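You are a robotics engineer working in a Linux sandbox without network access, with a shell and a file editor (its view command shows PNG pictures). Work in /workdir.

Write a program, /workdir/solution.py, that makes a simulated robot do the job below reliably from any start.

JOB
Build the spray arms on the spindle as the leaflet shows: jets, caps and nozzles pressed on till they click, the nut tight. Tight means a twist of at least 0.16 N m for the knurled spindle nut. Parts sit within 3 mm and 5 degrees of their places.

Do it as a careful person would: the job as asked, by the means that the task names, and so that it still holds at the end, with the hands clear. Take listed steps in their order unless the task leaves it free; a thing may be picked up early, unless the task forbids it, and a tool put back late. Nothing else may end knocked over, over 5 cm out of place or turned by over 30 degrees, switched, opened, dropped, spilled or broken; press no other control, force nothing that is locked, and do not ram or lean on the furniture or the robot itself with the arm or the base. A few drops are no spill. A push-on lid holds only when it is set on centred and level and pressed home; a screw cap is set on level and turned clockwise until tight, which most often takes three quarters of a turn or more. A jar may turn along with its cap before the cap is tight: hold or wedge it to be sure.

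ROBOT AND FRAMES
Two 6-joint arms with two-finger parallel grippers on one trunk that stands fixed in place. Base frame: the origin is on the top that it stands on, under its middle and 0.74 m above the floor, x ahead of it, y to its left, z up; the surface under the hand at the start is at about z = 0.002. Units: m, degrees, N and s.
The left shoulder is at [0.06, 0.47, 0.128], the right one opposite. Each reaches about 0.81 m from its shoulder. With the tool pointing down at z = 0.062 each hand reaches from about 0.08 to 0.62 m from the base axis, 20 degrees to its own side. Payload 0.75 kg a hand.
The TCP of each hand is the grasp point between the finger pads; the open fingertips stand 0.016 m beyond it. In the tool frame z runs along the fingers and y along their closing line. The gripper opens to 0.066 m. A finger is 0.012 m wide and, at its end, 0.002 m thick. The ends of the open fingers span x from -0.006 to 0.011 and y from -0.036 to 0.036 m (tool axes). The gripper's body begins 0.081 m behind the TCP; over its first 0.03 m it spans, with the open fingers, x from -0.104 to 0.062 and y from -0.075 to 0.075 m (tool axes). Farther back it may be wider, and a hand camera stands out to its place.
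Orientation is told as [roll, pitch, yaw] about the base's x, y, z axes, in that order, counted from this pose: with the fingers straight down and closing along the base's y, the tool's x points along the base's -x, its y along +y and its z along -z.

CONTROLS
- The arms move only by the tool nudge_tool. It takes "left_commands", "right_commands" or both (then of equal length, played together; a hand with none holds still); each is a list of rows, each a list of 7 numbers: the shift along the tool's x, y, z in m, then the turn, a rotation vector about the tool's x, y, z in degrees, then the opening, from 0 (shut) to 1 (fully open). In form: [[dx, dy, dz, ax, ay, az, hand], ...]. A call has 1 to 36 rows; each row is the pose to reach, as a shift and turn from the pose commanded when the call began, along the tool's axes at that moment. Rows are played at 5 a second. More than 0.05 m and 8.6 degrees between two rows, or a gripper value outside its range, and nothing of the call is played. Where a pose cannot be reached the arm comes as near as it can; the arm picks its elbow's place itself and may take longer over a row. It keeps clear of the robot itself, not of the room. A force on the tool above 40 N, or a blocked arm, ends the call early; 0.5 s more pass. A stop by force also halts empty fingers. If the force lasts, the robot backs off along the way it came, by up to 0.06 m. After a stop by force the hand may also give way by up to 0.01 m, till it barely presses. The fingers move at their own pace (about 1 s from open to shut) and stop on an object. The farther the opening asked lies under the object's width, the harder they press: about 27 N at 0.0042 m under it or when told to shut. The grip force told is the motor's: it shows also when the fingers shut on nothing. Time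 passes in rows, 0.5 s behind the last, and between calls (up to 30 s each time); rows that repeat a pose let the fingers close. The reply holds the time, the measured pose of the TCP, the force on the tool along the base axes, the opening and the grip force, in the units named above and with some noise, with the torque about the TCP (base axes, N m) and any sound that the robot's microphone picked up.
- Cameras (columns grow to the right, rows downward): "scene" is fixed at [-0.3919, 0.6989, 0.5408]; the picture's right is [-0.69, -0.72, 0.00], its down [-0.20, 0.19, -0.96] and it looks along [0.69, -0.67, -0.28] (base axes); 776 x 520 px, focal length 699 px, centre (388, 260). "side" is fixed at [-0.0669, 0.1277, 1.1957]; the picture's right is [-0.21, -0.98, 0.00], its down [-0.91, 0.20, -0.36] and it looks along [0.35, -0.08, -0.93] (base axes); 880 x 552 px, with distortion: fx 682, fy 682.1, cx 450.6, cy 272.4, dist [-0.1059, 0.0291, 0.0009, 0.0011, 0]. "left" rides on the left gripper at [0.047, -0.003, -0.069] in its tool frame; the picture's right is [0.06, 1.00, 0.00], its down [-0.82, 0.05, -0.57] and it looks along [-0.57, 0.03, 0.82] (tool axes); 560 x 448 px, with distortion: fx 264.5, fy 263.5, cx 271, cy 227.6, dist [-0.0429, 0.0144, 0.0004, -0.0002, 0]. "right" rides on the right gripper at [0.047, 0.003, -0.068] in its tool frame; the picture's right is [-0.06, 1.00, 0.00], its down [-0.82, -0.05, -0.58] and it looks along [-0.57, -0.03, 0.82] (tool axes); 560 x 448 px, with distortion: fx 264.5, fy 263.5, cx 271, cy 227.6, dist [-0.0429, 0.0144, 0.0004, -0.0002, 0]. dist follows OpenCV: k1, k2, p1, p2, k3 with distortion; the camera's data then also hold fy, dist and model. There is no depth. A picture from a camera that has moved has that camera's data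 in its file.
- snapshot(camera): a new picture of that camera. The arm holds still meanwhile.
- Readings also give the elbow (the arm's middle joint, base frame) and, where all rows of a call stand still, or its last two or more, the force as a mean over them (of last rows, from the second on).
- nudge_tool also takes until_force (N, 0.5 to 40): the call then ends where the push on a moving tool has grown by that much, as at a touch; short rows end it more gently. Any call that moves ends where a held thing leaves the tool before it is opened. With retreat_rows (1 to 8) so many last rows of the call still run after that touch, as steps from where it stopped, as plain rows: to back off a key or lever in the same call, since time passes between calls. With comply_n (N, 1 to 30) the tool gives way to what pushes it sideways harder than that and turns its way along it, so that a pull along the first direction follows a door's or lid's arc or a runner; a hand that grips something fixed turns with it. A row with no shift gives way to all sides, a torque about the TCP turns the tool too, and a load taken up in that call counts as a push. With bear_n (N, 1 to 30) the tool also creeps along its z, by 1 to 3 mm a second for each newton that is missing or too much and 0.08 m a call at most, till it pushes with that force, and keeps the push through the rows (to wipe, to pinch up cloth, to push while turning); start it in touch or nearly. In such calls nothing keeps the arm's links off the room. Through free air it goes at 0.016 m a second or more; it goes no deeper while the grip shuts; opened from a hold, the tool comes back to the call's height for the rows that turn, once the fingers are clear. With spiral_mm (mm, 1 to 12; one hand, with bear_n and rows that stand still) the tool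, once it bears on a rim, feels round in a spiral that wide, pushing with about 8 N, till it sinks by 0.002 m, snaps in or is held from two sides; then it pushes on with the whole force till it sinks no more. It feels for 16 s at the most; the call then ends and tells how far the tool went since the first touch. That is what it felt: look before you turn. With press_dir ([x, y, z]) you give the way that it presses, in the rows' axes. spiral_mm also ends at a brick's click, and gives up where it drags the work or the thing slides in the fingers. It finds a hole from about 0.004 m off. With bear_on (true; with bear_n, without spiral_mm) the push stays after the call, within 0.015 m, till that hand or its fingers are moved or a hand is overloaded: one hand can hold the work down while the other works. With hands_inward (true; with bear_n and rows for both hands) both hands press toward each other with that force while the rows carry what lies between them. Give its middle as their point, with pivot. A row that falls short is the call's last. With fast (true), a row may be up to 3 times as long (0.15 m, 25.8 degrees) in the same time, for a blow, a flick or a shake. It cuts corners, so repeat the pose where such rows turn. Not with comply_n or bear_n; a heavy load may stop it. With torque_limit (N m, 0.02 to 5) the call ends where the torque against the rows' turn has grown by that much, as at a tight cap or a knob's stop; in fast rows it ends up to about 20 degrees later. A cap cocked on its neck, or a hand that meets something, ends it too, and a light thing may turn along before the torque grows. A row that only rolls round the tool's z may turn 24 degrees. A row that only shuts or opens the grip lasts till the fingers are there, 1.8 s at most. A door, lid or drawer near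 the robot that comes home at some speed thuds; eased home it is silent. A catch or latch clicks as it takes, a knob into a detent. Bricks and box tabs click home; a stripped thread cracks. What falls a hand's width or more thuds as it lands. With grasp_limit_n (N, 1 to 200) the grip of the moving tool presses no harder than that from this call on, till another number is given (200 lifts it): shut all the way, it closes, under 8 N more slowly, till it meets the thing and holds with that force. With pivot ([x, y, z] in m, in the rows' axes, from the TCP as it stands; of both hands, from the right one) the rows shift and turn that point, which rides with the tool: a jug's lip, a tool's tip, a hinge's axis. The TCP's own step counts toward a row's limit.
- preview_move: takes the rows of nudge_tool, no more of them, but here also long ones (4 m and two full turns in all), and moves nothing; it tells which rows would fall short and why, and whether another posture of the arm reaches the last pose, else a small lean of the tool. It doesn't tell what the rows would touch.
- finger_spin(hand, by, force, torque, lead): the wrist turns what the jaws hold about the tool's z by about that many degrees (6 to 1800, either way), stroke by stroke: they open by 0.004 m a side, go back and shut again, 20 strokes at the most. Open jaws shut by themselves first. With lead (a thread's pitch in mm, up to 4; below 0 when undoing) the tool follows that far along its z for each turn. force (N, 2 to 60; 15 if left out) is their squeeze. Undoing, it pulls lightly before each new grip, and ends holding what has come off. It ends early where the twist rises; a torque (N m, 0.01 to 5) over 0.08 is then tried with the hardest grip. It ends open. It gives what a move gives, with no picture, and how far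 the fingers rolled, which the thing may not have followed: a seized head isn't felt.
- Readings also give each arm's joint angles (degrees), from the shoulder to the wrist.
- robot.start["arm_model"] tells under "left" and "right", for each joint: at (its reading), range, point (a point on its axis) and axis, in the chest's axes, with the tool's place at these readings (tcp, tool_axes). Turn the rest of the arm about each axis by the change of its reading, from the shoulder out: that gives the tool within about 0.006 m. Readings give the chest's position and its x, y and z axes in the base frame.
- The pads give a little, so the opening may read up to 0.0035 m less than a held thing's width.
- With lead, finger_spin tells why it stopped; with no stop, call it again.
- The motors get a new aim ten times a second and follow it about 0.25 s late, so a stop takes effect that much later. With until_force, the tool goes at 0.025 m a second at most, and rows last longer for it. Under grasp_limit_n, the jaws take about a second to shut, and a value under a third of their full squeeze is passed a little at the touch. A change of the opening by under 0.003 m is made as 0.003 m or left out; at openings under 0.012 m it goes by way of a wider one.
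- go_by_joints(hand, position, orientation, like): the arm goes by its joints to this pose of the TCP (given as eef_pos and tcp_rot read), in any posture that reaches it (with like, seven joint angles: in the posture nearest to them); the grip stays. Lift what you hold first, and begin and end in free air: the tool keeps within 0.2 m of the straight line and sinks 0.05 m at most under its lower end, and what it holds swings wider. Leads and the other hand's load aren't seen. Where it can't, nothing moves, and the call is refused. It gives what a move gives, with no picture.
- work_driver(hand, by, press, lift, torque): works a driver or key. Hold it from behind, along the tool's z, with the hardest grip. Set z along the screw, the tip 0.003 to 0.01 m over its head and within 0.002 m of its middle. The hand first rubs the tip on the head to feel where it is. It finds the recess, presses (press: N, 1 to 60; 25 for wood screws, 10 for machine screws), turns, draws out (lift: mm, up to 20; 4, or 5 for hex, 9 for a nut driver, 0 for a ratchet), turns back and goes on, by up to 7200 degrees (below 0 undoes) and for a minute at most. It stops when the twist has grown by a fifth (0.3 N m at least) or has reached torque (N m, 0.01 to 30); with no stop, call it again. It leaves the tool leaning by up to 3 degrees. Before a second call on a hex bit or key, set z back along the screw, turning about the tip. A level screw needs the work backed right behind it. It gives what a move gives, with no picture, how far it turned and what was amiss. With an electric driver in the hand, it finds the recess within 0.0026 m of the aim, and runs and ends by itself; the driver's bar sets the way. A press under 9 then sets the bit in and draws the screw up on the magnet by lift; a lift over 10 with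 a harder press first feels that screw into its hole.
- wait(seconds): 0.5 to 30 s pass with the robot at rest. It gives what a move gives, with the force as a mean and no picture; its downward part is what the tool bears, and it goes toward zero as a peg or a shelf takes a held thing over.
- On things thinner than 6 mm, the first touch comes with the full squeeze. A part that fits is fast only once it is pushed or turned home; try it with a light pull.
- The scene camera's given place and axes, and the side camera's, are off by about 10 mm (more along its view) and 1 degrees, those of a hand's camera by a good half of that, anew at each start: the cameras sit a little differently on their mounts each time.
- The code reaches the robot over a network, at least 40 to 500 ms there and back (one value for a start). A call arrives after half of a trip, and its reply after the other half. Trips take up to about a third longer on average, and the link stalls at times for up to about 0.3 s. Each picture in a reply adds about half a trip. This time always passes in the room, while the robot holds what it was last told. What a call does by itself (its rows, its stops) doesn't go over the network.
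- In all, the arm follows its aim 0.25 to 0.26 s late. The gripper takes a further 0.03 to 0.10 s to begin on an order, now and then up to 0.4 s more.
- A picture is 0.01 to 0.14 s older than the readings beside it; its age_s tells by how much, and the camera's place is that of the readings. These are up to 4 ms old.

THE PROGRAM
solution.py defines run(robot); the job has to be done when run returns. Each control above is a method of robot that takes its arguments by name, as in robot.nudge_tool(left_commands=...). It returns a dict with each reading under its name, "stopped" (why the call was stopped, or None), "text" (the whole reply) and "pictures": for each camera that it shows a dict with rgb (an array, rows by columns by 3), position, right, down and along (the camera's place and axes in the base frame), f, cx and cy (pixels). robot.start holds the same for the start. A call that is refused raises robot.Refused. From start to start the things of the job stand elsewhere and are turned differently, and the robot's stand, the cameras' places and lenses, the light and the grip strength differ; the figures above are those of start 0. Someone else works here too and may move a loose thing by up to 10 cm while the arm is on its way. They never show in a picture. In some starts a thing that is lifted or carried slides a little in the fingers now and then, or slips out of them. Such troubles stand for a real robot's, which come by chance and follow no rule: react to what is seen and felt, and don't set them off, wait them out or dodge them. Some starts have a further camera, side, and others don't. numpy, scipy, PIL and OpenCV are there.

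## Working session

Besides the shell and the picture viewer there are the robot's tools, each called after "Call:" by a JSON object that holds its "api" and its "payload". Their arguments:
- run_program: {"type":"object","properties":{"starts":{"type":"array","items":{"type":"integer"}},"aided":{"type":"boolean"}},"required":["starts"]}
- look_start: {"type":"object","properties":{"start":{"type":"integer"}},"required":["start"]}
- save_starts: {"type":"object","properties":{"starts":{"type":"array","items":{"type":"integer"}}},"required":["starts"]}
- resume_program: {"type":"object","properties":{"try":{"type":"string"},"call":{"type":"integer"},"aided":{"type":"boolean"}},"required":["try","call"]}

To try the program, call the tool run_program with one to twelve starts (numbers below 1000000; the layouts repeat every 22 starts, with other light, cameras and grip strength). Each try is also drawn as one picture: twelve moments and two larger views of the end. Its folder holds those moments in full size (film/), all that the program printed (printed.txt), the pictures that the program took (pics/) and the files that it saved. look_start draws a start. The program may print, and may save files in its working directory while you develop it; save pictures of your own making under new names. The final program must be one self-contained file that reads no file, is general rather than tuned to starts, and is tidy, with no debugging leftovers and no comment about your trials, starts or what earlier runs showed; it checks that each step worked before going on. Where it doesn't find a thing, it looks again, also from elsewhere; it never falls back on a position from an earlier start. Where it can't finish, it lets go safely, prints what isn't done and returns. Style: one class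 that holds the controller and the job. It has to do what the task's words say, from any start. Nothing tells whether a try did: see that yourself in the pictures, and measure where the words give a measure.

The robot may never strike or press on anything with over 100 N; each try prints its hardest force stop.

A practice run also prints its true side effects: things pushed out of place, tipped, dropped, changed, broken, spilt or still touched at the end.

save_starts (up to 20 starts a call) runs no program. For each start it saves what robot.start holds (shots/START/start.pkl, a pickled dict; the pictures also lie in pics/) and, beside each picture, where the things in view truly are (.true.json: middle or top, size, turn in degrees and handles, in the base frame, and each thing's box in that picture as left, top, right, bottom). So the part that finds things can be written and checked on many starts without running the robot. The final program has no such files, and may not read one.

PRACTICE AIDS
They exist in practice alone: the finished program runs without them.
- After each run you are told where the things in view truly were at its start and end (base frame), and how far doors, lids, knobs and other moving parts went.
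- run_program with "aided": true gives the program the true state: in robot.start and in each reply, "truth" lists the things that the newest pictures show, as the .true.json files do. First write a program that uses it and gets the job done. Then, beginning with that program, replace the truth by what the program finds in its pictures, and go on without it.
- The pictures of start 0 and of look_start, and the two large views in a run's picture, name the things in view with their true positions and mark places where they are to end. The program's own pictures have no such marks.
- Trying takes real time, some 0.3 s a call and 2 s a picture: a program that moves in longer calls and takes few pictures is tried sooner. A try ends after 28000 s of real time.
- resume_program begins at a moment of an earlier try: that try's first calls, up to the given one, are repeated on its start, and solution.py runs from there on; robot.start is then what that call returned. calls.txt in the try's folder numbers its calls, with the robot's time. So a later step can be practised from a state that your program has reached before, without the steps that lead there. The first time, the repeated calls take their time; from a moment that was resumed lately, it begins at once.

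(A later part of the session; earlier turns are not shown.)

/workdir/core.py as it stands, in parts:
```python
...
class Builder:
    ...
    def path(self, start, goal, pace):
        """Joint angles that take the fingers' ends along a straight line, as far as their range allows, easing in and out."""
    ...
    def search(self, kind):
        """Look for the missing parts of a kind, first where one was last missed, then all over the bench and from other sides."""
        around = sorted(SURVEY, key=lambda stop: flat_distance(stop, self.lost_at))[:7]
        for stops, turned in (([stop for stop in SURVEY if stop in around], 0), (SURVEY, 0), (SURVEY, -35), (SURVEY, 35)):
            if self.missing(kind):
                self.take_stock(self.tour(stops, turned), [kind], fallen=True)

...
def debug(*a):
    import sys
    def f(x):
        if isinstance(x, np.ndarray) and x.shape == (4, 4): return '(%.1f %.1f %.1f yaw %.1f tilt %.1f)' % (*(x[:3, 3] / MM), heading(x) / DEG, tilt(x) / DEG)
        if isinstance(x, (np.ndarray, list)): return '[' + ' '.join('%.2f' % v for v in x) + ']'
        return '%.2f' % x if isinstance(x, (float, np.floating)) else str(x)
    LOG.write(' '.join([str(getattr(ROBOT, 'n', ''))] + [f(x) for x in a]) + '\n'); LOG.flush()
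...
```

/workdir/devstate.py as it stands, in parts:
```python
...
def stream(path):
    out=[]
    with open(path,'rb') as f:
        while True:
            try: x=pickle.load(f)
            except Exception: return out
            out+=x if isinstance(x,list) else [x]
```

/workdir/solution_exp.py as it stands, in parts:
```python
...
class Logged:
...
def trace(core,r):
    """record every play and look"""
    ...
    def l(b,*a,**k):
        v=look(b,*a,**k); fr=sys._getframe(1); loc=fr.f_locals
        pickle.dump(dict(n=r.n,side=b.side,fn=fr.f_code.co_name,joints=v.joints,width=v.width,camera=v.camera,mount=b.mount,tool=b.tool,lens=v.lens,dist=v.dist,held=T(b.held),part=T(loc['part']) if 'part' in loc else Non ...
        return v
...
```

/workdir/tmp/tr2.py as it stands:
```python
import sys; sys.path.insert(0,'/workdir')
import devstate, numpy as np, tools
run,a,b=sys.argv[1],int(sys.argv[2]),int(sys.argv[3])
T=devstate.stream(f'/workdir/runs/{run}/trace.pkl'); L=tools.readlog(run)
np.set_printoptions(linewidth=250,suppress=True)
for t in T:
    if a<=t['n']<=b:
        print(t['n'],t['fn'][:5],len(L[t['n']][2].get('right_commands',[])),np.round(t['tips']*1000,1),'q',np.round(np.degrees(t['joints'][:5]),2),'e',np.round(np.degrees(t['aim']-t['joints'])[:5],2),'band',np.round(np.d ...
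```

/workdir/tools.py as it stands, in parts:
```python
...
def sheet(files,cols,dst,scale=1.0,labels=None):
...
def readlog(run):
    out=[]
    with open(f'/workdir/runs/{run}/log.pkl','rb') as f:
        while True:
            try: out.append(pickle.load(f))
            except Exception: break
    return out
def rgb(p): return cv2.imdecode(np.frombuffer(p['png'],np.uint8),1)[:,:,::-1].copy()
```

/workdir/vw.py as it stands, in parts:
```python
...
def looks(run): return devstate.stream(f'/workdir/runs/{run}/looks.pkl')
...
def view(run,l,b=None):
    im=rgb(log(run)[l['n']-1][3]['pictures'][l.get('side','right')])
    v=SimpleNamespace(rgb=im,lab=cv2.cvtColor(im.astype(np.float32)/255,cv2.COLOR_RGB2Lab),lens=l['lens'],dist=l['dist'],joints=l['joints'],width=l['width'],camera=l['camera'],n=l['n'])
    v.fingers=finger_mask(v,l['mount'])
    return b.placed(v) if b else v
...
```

View /workdir/runs/036_start78/film.png

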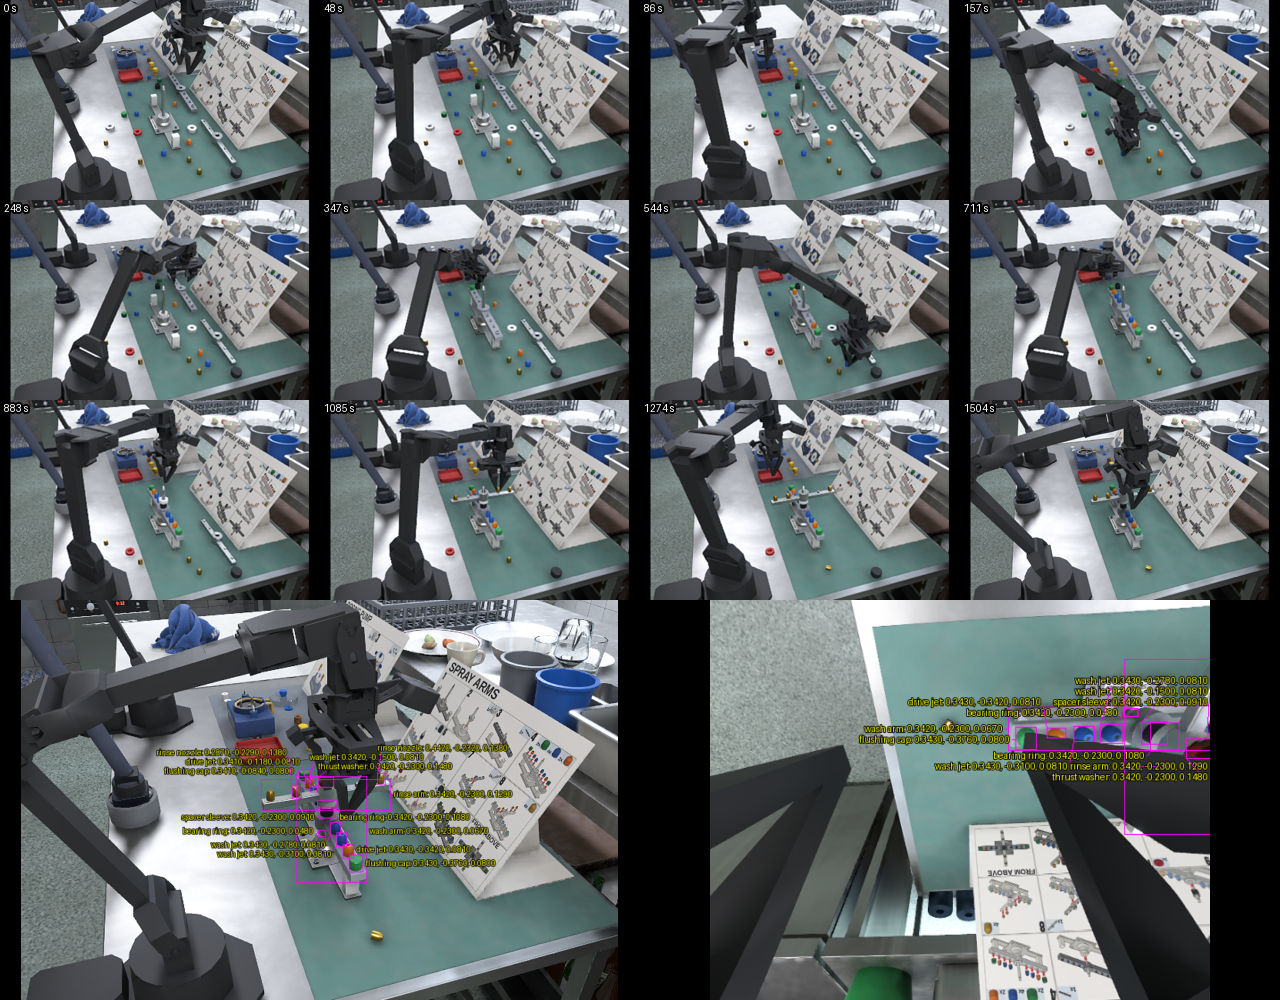

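```bash
cd /workdir && awk '$1>=868 && $1<=905' runs/036_start78/debug.txt | cut -c1-170; python tmp/tr2.py 036_start78 886 899 | cut -c1-150; python - <<'F'
import tools,cv2,glob
L=tools.readlog('036_start78')
for i in range(888,899):
    n,name,kw,r=L[i]
    print(n,name,{k:r[k] for k in ('right_gripper_width','right_ft_force','right_torque') if k in r},[l for l in r.get('text','').splitlines() if l.startswith(('heard','stopped'))])
ims=[cv2.imread(f)[600:1000,20:620] for f in sorted(glob.glob('runs/036_*/film.png'))]
tools.sheet(ims,3,'tmp/o.png')
import os
for d in sorted(glob.glob('runs/03[2-5]_*')):
    L=tools.readlog(os.path.basename(d)); from collections import Counter
    c=Counter(l for x in L for l in x[3].get('text','').splitlines() if l.startswith('heard'))
    print(d,dict(c))
F
```

```text
868   sink [0.47 0.20 -3.55] False 3.60
869   sink [0.80 0.30 -3.64] False 6.80
870   sink [0.90 0.40 -3.74] True 11.10
871   bear 6 [401.32 -229.33 144.99] 11.40 0
872   bear 10 [402.54 -229.89 144.11] 15.60 0
873   bear 14 [403.53 -229.89 143.81] 20.90 0
874   bear 18 [403.83 -229.90 143.51] 25.40 0
875   bear 22 [404.35 -229.67 143.10] 29.10 0
876   bear 26 [404.58 -229.77 142.80] 29.60 0
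881   track 0.66 (344.3 -232.1 111.7 yaw 92.1 tilt 0.7)
881 top rinse nozzle -55.00 0.00 0.42 0.94 [0.33 -54.22 15.18] (399.3 -229.9 127.2 yaw 92.1 tilt 0.9)
882     settle [-0.21 0.23 1.03]
885   miss [-0.08 -0.10]
886   sink [-0.14 0.11 0.14] False 5.10
887   sink [-0.45 0.56 -1.07] False 5.00
888   sink [-0.45 0.76 -1.07] False 12.90
889   sink [-0.54 0.97 -1.37] True 10.90
890   bear 6 [396.58 -227.46 141.61] 8.50 0
891   bear 10 [396.69 -227.29 140.92] 15.30 0
892   bear 14 [395.44 -226.86 140.20] 22.30 0
893   bear 18 [392.88 -225.39 137.49] 23.10 0
894   bear 22 [392.77 -225.16 137.28] 35.00 0
895   bear 26 [392.28 -225.08 136.49] 34.40 1
897 pick rinse nozzle (361.9 -439.9 -0.3 yaw -0.0 tilt 0.1) -40.00 0.00 30.00
900   seen 0.87 (362.1 -440.1 0.1 yaw -0.0 tilt 0.3)
901     settle [0.17 1.47 -0.21]
903   seen 0.88 (361.7 -439.8 0.4 yaw -0.0 tilt 0.5)
904     settle [0.30 0.99 0.81]
886 sink 2 [ 398.8 -229.6  143.3] q [35.16 13.81 84.22  2.26 84.82] e [-0.02 -0.14  0.22 -0.08 -0.63] band [-1.86 -0.23] [-0.6   0.31]
887 sink 2 [ 398.8 -229.4  143.3] q [35.18 13.84 84.18  2.26 84.82] e [-0.04  0.11  0.25 -0.08 -0.64] band [-1.86 -0.23] [-0.6   0.31]
888 sink 2 [ 398.7 -229.2  143. ] q [35.21 13.85 84.22  2.26 84.77] e [-0.07  0.38  0.21 -0.08 -0.58] band [-1.86 -0.23] [-0.6   0.31]
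889 bear 3 [ 396.6 -227.5  141.6] q [35.54 14.08 84.18  2.32 85.02] e [-0.26  0.08  0.33 -0.05 -0.6 ] band [-1.86 -0.23] [-0.6   0.31]
890 bear 3 [ 396.7 -227.3  140.9] q [35.6  14.18 84.17  2.23 84.98] e [-0.31  0.38  0.83  0.04 -0.91] band [-1.86 -0.23] [-0.6   0.31]
891 bear 3 [ 395.4 -226.9  140.2] q [35.65 14.13 84.38  2.42 84.93] e [-0.36  0.8   1.01 -0.15 -1.08] band [-1.86 -0.23] [-0.6   0.31]
892 bear 3 [ 392.9 -225.4  137.5] q [35.98 14.21 84.81  2.5  84.74] e [-0.69  1.11  0.98 -0.26 -1.11] band [-1.86 -0.23] [-0.6   0.31]
893 bear 3 [ 392.8 -225.2  137.3] q [35.96 14.18 84.88  2.59 84.63] e [-0.67  1.57  1.58 -0.37 -1.62] band [-1.86 -0.23] [-0.6   0.31]
894 bear 3 [ 392.3 -225.1  136.5] q [36.05 14.18 85.05  2.52 84.52] e [-0.76  1.94  1.74 -0.32 -1.64] band [-1.86 -0.23] [-0.6   0.31]
895 bear 3 [ 392.3 -224.8  136.9] q [36.03 14.15 85.01  2.6  84.53] e [-0.75 -0.51 -0.1  -0.32 -1.12] band [-1.86 -0.23] [-0.6   0.31]
896 move 3 [ 396.1 -228.6  162.6] q [35.45 13.62 80.82  2.29 89.09] e [-0.05 -1.91 -0.37 -0.01 -0.01] band [-1.86 -0.23] [-0.6   0.31]
897 move 29 [ 362.8 -439.4   48.1] q [  5.43  -1.1  123.7    0.75  57.76] e [-0.3  -0.41  0.61  0.21 -0.69] band [-1.35 -0.23] [-0.58  0.31]
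888 nudge_tool {'right_gripper_width': 0.0, 'right_ft_force': [-7.4, -4.2, 10.9], 'right_torque': [-0.2, -0.03, 0.02]} []
889 nudge_tool {'right_gripper_width': 0.0, 'right_ft_force': [-9.6, -6.2, 8.5], 'right_torque': [0.16, -0.12, 0.01]} []
890 nudge_tool {'right_gripper_width': 0.0, 'right_ft_force': [-7.5, -4.3, 15.3], 'right_torque': [-0.03, 0.02, -0.02]} []
891 nudge_tool {'right_gripper_width': 0.0, 'right_ft_force': [-1.7, 1.1, 22.3], 'right_torque': [-0.45, 0.24, -0.03]} []
892 nudge_tool {'right_gripper_width': 0.0, 'right_ft_force': [-8.5, -3.1, 23.1], 'right_torque': [-0.29, 0.07, -0.02]} []
893 nudge_tool {'right_gripper_width': 0.0, 'right_ft_force': [-6.2, -1.3, 35.0], 'right_torque': [-0.42, 0.4, -0.03]} []
894 nudge_tool {'right_gripper_width': 0.0, 'right_ft_force': [-6.9, -2.5, 34.4], 'right_torque': [-0.56, 0.31, 0.01]} ['heard: snap']
895 nudge_tool {'right_gripper_width': 0.0, 'right_ft_force': [-9.8, -4.1, 2.7], 'right_torque': [-0.1, 0.14, -0.02]} []
896 nudge_tool {'right_gripper_width': 0.0, 'right_ft_force': [1.0, -0.5, -6.0], 'right_torque': [0.22, -0.18, 0.01]} ['heard: pop']
897 nudge_tool {'right_gripper_width': 0.03, 'right_ft_force': [1.1, 0.4, 4.3], 'right_torque': [-0.1, 0.23, -0.02]} []
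898 wait {'right_gripper_width': 0.03, 'right_ft_force': [0.8, 0.4, 3.7], 'right_torque': [-0.07, 0.19, 0.01]} []
runs/032_start23 {'heard: snap': 12}
runs/032_start25 {'heard: snap': 12}
runs/032_start26 {'heard: snap': 12}
runs/032_start27 {'heard: snap': 12}
runs/032_start29 {'heard: snap': 12}
runs/032_start32 {'heard: snap': 12}
runs/032_start34 {'heard: snap': 12}
runs/032_start35 {'heard: thud': 1}
runs/032_start37 {'heard: snap': 12}
runs/032_start43 {'heard: snap': 12}
runs/033_start16 {'heard: snap': 12}
runs/033_start35 {'heard: snap': 12}
runs/034_start44 {'heard: snap': 12}
runs/034_start46 {'heard: snap': 12}
runs/034_start50 {'heard: snap': 12}
runs/034_start52 {'heard: snap': 12}
runs/034_start53 {'heard: snap': 12}
runs/034_start55 {'heard: thud, thud': 1, 'heard: snap': 8}
runs/034_start58 {'heard: snap': 12}
runs/034_start60 {'heard: snap': 12}
runs/034_start61 {'heard: snap': 12}
runs/034_start62 {'heard: snap': 12}
runs/034_start63 {'heard: snap': 12}
runs/034_start64 {'heard: snap': 12}
runs/035_start66 {'heard: snap': 12, 'heard: thud': 4}
runs/035_start67 {'heard: snap': 11}
runs/035_start68 {'heard: thud': 3, 'heard: snap': 12}
runs/035_start69 {'heard: snap': 3}
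runs/035_start70 {'heard: thud': 2, 'heard: snap': 2}
runs/035_start71 {'heard: thud': 1}
runs/035_start72 {'heard: thud': 1, 'heard: snap': 7, 'heard: thud, thud': 1}
runs/035_start73 {'heard: thud': 4, 'heard: snap': 12}
runs/035_start74 {'heard: thud': 2, 'heard: snap': 1}
runs/035_start75 {'heard: thud': 1}
```

View /workdir/tmp/o.png

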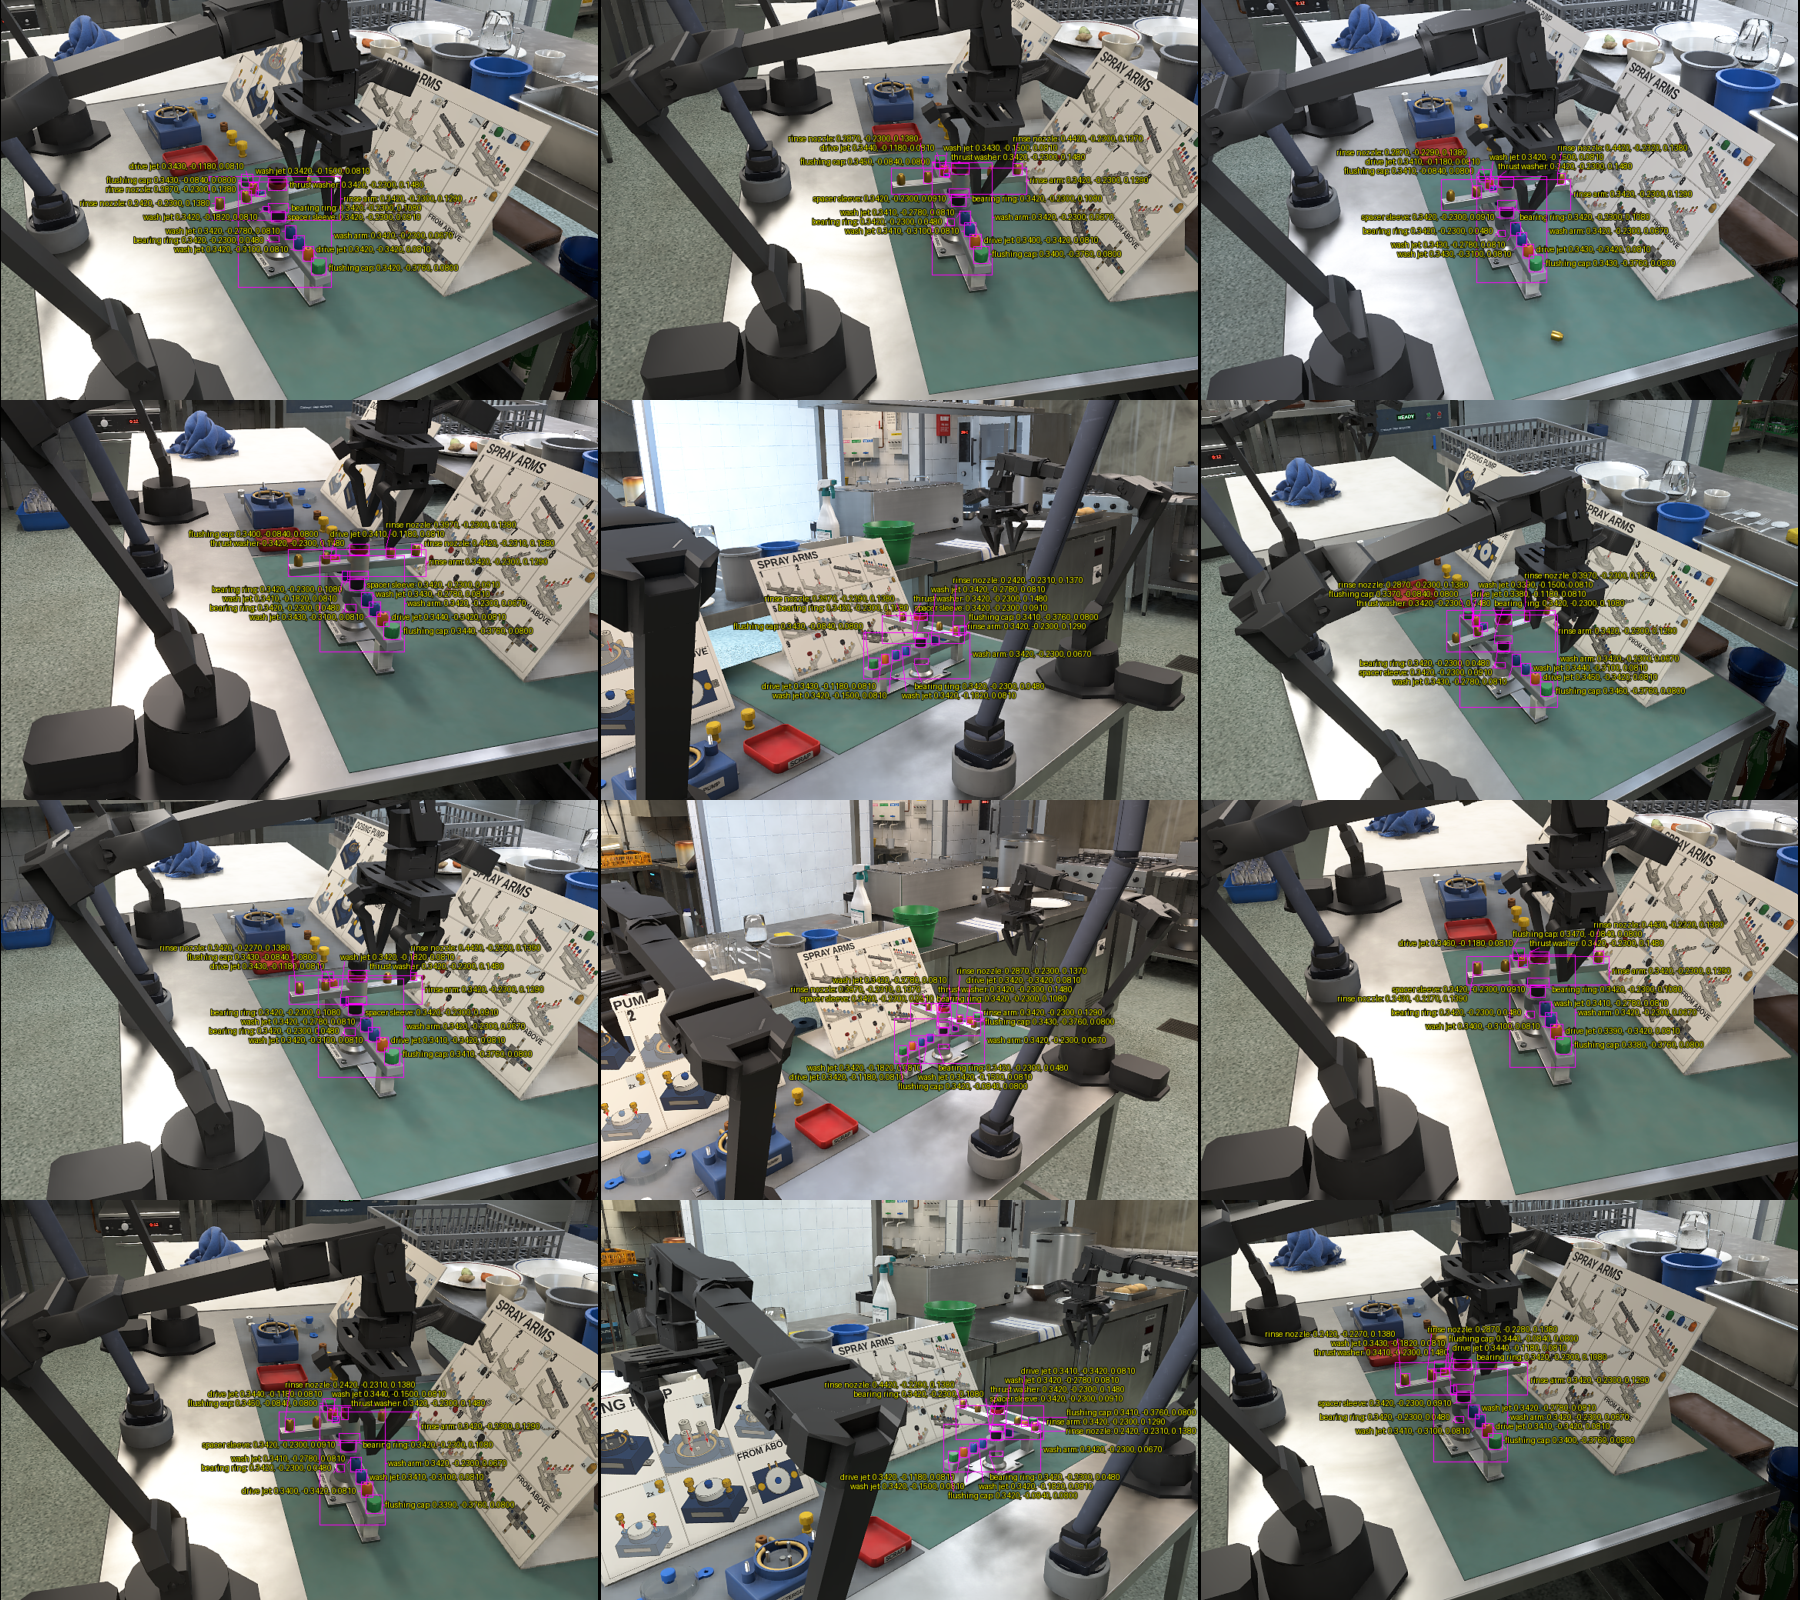

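```bash
cd /workdir && awk '$1>=845 && $1<=868' runs/036_start78/debug.txt | cut -c1-170; echo; for r in runs/03[246]_*; do echo $(basename $r) $(grep -c " top " $r/debug.txt) $(grep " top " $r/debug.txt | awk '{print $3 $4, $5}' | tr '\n' ';'); done
```

```text
845   sink [0.10 0.67 -2.51] False 3.40
846   sink [-0.24 0.73 -3.41] False 3.50
847   sink [-0.23 0.70 -3.80] True 8.50
848   wiggle -0.26
850   held 0.93 [3.66 0.50 20.56] [-0.20 0.08 -57.30] 13.10
850   track 0.79 (344.2 -232.4 112.4 yaw 91.4 tilt 2.8)
850   on stub [-0.24 0.58 -1.92] 0.57
851   bear 6 [400.17 -231.60 134.99] 9.90 0
852   bear 10 [400.34 -231.70 133.99] 16.80 0
853   bear 14 [400.38 -231.26 131.39] 18.40 0
854   bear 18 [399.95 -231.05 126.67] 20.20 0
857   SHIFT 0.88 [0.17 -0.05 -6.00] [-3.45 0.01 -57.19]
857   held 0.88 [3.83 0.48 14.46] [-3.45 0.01 -57.19] 13.10
857   track 0.81 (344.4 -232.6 112.3 yaw 91.6 tilt 2.4)
857   on stub [0.29 0.51 -4.71] 4.03
862   track 0.71 (344.4 -232.1 111.6 yaw 91.5 tilt 0.7)
862 top rinse nozzle -55.00 0.00 0.86 0.95 [0.04 -54.37 19.58] (399.5 -230.8 131.6 yaw 91.4 tilt 4.0)
863     settle [-0.77 0.46 -0.50]
865   miss [-0.37 0.13]
866   sink [0.29 -0.03 -1.95] False 1.10
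867   sink [0.46 0.06 -3.25] False 2.70
868   sink [0.47 0.20 -3.55] False 3.60

032_start23 0
032_start25 0
032_start26 0
032_start27 4 rinsenozzle -100.00;rinsenozzle 100.00;rinsenozzle -55.00;rinsenozzle 55.00;
032_start29 0
032_start32 2 rinsenozzle -55.00;rinsenozzle -55.00;
032_start34 0
032_start35 0
032_start37 1 rinsenozzle 55.00;
032_start43 0
034_start44 3 washjet -80.00;rinsenozzle -55.00;rinsenozzle 55.00;
034_start46 3 rinsenozzle -100.00;rinsenozzle 100.00;rinsenozzle 55.00;
034_start50 4 washjet -80.00;rinsenozzle -100.00;rinsenozzle 100.00;rinsenozzle 55.00;
034_start52 0
034_start53 5 rinsenozzle -100.00;rinsenozzle -100.00;rinsenozzle 100.00;rinsenozzle 55.00;rinsenozzle 55.00;
034_start55 0
034_start58 5 washjet 48.00;rinsenozzle 100.00;rinsenozzle -55.00;rinsenozzle -55.00;rinsenozzle 55.00;
034_start60 5 flushingcap -146.00;rinsenozzle -100.00;rinsenozzle 100.00;rinsenozzle -55.00;rinsenozzle 55.00;
034_start61 0
034_start62 4 rinsenozzle -100.00;rinsenozzle -55.00;rinsenozzle -55.00;rinsenozzle 55.00;
034_start63 1 rinsenozzle 100.00;
034_start64 4 rinsenozzle -100.00;rinsenozzle 100.00;rinsenozzle -55.00;rinsenozzle 55.00;
036_start76 4 rinsenozzle -100.00;rinsenozzle -100.00;rinsenozzle -55.00;rinsenozzle 55.00;
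036_start77 0
036_start78 5 drivejet -112.00;rinsenozzle 100.00;rinsenozzle -55.00;rinsenozzle -55.00;rinsenozzle 55.00;
036_start79 2 rinsenozzle -100.00;rinsenozzle 55.00;
036_start80 0
036_start81 4 washjet 80.00;rinsenozzle -100.00;rinsenozzle 100.00;rinsenozzle 55.00;
036_start82 1 rinsenozzle -100.00;
036_start83 0
036_start84 3 rinsenozzle -100.00;rinsenozzle 100.00;rinsenozzle 55.00;
036_start85 0
036_start86 1 rinsenozzle 55.00;
036_start87 0
```

```bash
cd /workdir && cat > tmp/tp.py <<'F'
import glob,re,sys,numpy as np,devstate
for d in sorted(sum((glob.glob(f'runs/{p}_*') for p in sys.argv[1:]),[])):
    T={t['n']+1:t for t in devstate.stream(d+'/trace.pkl')}
    lines=open(d+'/debug.txt').read().splitlines()
    for i,l in enumerate(lines):
        if ' top ' in l:
            out=[];p0=None
            for m in lines[i+1:]:
                w=m.split()
                if w[1]=='sink': p0=T[int(w[0])]['tips']*1000 if int(w[0]) in T else p0
                elif w[1]=='bear':
                    p=np.array(re.search(r'\[(.*)\]',m).group(1).split(),float)-p0; out.append(f"{w[2]}:{p[0]:.1f},{p[1]:.1f},{p[2]:.1f}"+('*' if w[-1]!='0' else ''))
                elif w[1] not in('settle','miss','STOP'): break
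            w=l.split(); print(d[-2:],w[3][:4],w[4],w[5],w[6],w[10],' '.join(out[-4:]))
F
python tmp/tp.py 034 036; cat > tmp/v.py <<'F'
from vw import *
run=sys.argv[1]; ims=[]
for l in looks(run):
    if l['n'] in map(int,sys.argv[2:]): ims.append(cv2.resize(view(run,l).rgb[:,:,::-1],None,fx=1.5,fy=1.5))
sheet(ims,2,'tmp/o.png'); print(len(ims))
F
python tmp/v.py 036_start78 862 881 900 1127
```

```text
44 jet -80.00 0.00 0.93 20.37] 10:-0.0,-0.1,-0.1 14:-0.0,-0.1,-0.2 18:-0.0,-0.1,-0.3 22:-0.1,-0.4,-1.3*
44 nozz -55.00 0.00 0.88 19.03] 6:0.0,0.0,-0.0 10:0.2,-0.2,-0.2 14:0.2,-0.2,-0.3 18:0.7,-0.3,-3.9*
44 nozz 55.00 0.00 0.93 18.65] 6:0.0,0.1,-0.1 10:-0.1,0.1,-0.1 14:-0.7,0.1,-1.2*
46 nozz -100.00 0.00 0.88 17.45] 6:0.3,0.1,-0.1 10:0.8,0.7,-1.1 14:0.8,0.8,-1.3 18:0.9,0.8,-1.5*
46 nozz 100.00 0.00 0.92 18.92] 6:0.1,0.1,0.0 10:0.3,-0.1,-0.2 14:0.1,-0.2,-1.3*
46 nozz 55.00 0.00 0.89 19.40] 10:0.1,-0.0,-0.5 14:0.1,0.1,-0.7 18:-0.2,0.0,-1.0 22:-1.3,0.1,-4.0*
50 jet -80.00 180.00 0.90 20.51] 6:0.1,0.1,-0.1 10:0.2,0.2,-0.2 14:0.5,0.3,-0.3 18:0.2,0.4,-1.5*
50 nozz -100.00 0.00 0.82 17.26] 22:2.4,-0.1,-2.2 26:2.1,-0.3,-2.1 30:2.1,-0.6,-2.3 34:1.3,-0.2,-2.5*
50 nozz 100.00 0.00 0.85 19.66] 10:0.3,0.4,-0.3 14:0.3,0.3,-0.4 18:0.5,-0.0,-0.4 22:0.3,-0.3,-4.4*
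50 nozz 55.00 0.00 0.55 17.00] 10:0.1,-0.2,-0.2 14:1.3,-1.5,-0.9 18:1.1,-1.6,-1.6 22:-0.5,-1.5,-4.2*
53 nozz -100.00 0.00 0.53 18.36] 18:1.0,0.3,-1.4 22:1.1,0.5,-1.8 26:1.2,0.6,-2.3 30:1.7,0.4,-0.9
53 nozz -100.00 0.00 0.42 16.83] 6:-0.3,0.1,-0.5 10:0.2,0.5,-0.8 14:-0.1,0.7,-2.3*
53 nozz 100.00 0.00 0.97 20.96] 14:0.3,-0.1,-0.2 18:0.1,-0.1,-0.6 22:-2.5,-0.5,-3.6 26:-1.0,-0.2,-5.4*
53 nozz 55.00 0.00 0.91 19.75] 22:-3.1,0.7,-2.4 26:-3.1,1.0,-2.6 30:-3.0,1.1,-2.9 34:-2.9,1.1,-1.6
53 nozz 55.00 0.00 0.45 16.66] 6:0.3,0.2,-0.0 10:0.4,0.1,-0.3 14:0.8,-0.4,-0.7 18:1.3,-0.3,-1.8*
58 jet 48.00 0.00 0.94 20.21] 6:-0.0,0.0,0.0 10:0.1,-0.0,-0.0 14:0.1,0.1,-0.2 18:0.0,-0.2,-1.4*
58 nozz 100.00 0.00 0.89 20.33] 10:0.1,-0.0,-0.5 14:0.1,-0.2,-0.9 18:0.2,-0.2,-1.2 22:-0.7,-1.2,-4.9*
58 nozz -55.00 0.00 0.82 19.04] 22:2.5,-0.3,-1.8 26:2.8,-0.7,-2.0 30:2.7,-0.6,-2.2 34:1.7,-0.4,-1.3
58 nozz -55.00 0.00 0.82 17.02] 14:1.0,0.3,-0.8 18:1.2,0.3,-1.3 22:0.6,0.2,-1.8 26:-0.2,0.4,-2.6*
58 nozz 55.00 0.00 0.90 18.80] 6:-0.0,0.1,-0.0 10:0.1,-0.1,-0.1 14:0.2,-0.0,-0.2 18:-0.2,-0.4,-2.6*
60 cap -146.00 180.00 0.76 19.48] 6:0.1,0.1,-0.0 10:0.2,0.2,-0.1 14:0.1,0.3,-0.6 18:0.3,0.2,-1.6*
60 nozz -100.00 0.00 0.84 17.32] 10:1.6,0.0,-1.6 14:1.8,-0.1,-2.8 18:1.8,-0.1,-3.2 22:1.4,-0.1,-4.2*
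60 nozz 100.00 0.00 0.97 20.81] 6:-0.0,0.1,0.0 10:-0.5,1.1,-0.3 14:-0.9,1.3,-1.1 18:-1.4,0.5,-4.5*
60 nozz -55.00 0.00 0.91 19.26] 14:1.0,-0.5,-1.0 18:1.4,-0.5,-1.9 22:1.4,-0.6,-2.1 26:-0.2,-0.7,-3.8*
60 nozz 55.00 0.00 0.94 20.06] 14:-0.1,-0.0,-0.1 18:-2.4,-0.3,-1.7 22:-3.3,-0.0,-2.8 26:-2.2,-0.3,-3.6*
62 nozz -100.00 0.00 0.61 17.62] 6:0.1,-0.1,-0.2 10:1.3,-1.7,-1.0 14:1.4,-1.5,-3.1 18:1.4,-0.9,-4.4*
62 nozz -55.00 0.00 0.53 19.51] 18:2.5,-1.3,-2.2 22:2.8,-1.3,-2.5 26:2.8,-1.3,-2.6 30:2.4,-1.3,-1.8
62 nozz -55.00 0.00 0.87 19.20] 10:0.3,0.2,0.0 14:0.7,0.2,-0.3 18:1.1,0.4,-0.9 22:-0.1,-0.0,-2.5*
62 nozz 55.00 0.00 0.88 18.81] 6:0.0,0.1,0.0 10:0.1,0.1,-0.2 14:0.1,0.1,-0.6 18:-0.4,-0.2,-2.5*
63 nozz 100.00 0.00 0.95 19.86] 14:-0.1,0.2,-0.8 18:-0.0,0.2,-1.0 22:-1.7,-0.4,-3.0 26:-0.2,-0.6,-4.9*
64 nozz -100.00 0.00 0.94 17.59] 10:0.7,0.2,-0.1 14:1.2,-0.0,-0.3 18:1.5,-0.1,-2.4 22:0.8,-0.2,-3.9*
64 nozz 100.00 0.00 0.78 18.83] 14:-0.0,0.6,-0.5 18:-0.1,0.5,-0.5 22:-1.0,0.4,-2.0 26:-0.8,-0.2,-4.9*
64 nozz -55.00 0.00 0.87 18.07] 6:0.0,0.0,-0.0 10:0.1,0.0,-0.1 14:0.7,-0.0,-0.5 18:0.6,-0.1,-2.8*
64 nozz 55.00 0.00 0.86 18.28] 6:-0.0,0.1,0.0 10:-0.0,-0.0,-0.1 14:-0.0,-0.0,-0.2 18:-1.1,-0.4,-1.8*
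76 nozz -100.00 0.00 0.80 17.94] 14:1.6,0.7,-2.0 18:2.2,0.1,-2.6 22:2.3,-0.0,-3.0 26:2.4,0.2,-3.1
76 nozz -100.00 0.00 0.35 18.31] 10:0.0,0.8,-0.4 14:-0.0,1.0,-0.7 18:0.3,0.8,-1.3 22:-1.9,1.1,-3.5*
76 nozz -55.00 0.00 0.89 19.05] 6:0.5,0.2,-0.1 10:0.6,0.2,-0.3 14:0.7,0.1,-0.4 18:-0.3,0.2,-4.2*
76 nozz 55.00 0.00 0.85 20.23] 10:-0.0,0.0,-0.3 14:-0.0,0.1,-0.4 18:0.3,0.1,-0.8 22:-1.9,0.1,-3.6*
78 jet -112.00 180.00 1.00 20.02] 6:0.1,-0.0,-0.1 10:0.1,0.4,-0.5 14:0.1,0.5,-0.7 18:-0.3,0.4,-1.4*
78 nozz 100.00 0.00 0.81 19.13] 10:0.3,0.7,-0.2 14:0.8,0.9,-0.7 18:1.2,0.5,-1.8 22:0.5,-0.0,-3.4*
78 nozz -55.00 0.00 0.86 19.58] 14:2.4,-0.5,-1.2 18:2.7,-0.5,-1.5 22:3.3,-0.3,-1.9 26:3.5,-0.4,-2.2
78 nozz -55.00 0.00 0.42 15.18] 14:-3.2,2.4,-2.8 18:-5.8,3.8,-5.5 22:-5.9,4.1,-5.7 26:-6.4,4.1,-6.5*
78 nozz 55.00 0.00 0.93 20.21] 14:-0.4,0.2,-0.3 18:-2.3,-0.1,-2.1 22:-2.4,-0.1,-2.7 26:-2.1,-0.2,-3.7*
79 nozz -100.00 0.00 0.79 15.26] 6:0.7,-0.5,-0.3 10:0.6,-0.7,-1.2 14:0.1,-0.2,-3.6*
79 nozz 55.00 0.00 0.91 20.26] 14:-0.0,-0.5,-0.8 18:-0.2,-0.5,-0.9 22:-2.1,-0.2,-3.5 26:-0.6,-0.4,-4.6*
81 jet 80.00 180.00 0.92 20.20] 10:-0.0,-0.1,-0.3 14:0.1,-0.0,-0.4 18:0.3,1.0,-0.8 22:-0.1,0.4,-1.4*
81 nozz -100.00 0.00 0.87 17.07] 6:0.2,0.1,-0.1 10:0.3,-0.1,-1.1 14:0.4,0.2,-3.9*
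81 nozz 100.00 0.00 0.92 20.19] 10:0.3,0.5,-0.3 14:0.3,0.0,-0.5 18:-0.0,-0.0,-1.8 22:-0.8,-1.2,-4.0*
81 nozz 55.00 0.00 0.89 19.55] 14:-0.2,-0.0,-0.4 18:-0.3,-0.0,-0.9 22:-2.1,0.3,-3.2 26:-1.4,0.2,-4.4*
82 nozz -100.00 0.00 0.94 16.77] 
84 nozz -100.00 0.00 0.93 17.73] 6:0.1,0.1,-0.1 10:0.2,0.0,-0.2 14:0.5,0.1,-0.6 18:1.2,0.2,-2.4*
84 nozz 100.00 0.00 0.98 18.43] 
84 nozz 55.00 0.00 0.92 19.07] 6:0.0,0.1,0.0 10:0.1,0.2,-0.1 14:0.2,0.2,-0.3 18:-0.1,-0.0,-1.6*
86 nozz 55.00 0.00 0.88 18.28] 10:0.1,0.1,-0.2 14:0.1,0.0,-0.2 18:-0.1,-0.0,-1.0 22:-1.3,-0.4,-2.9*
4
```

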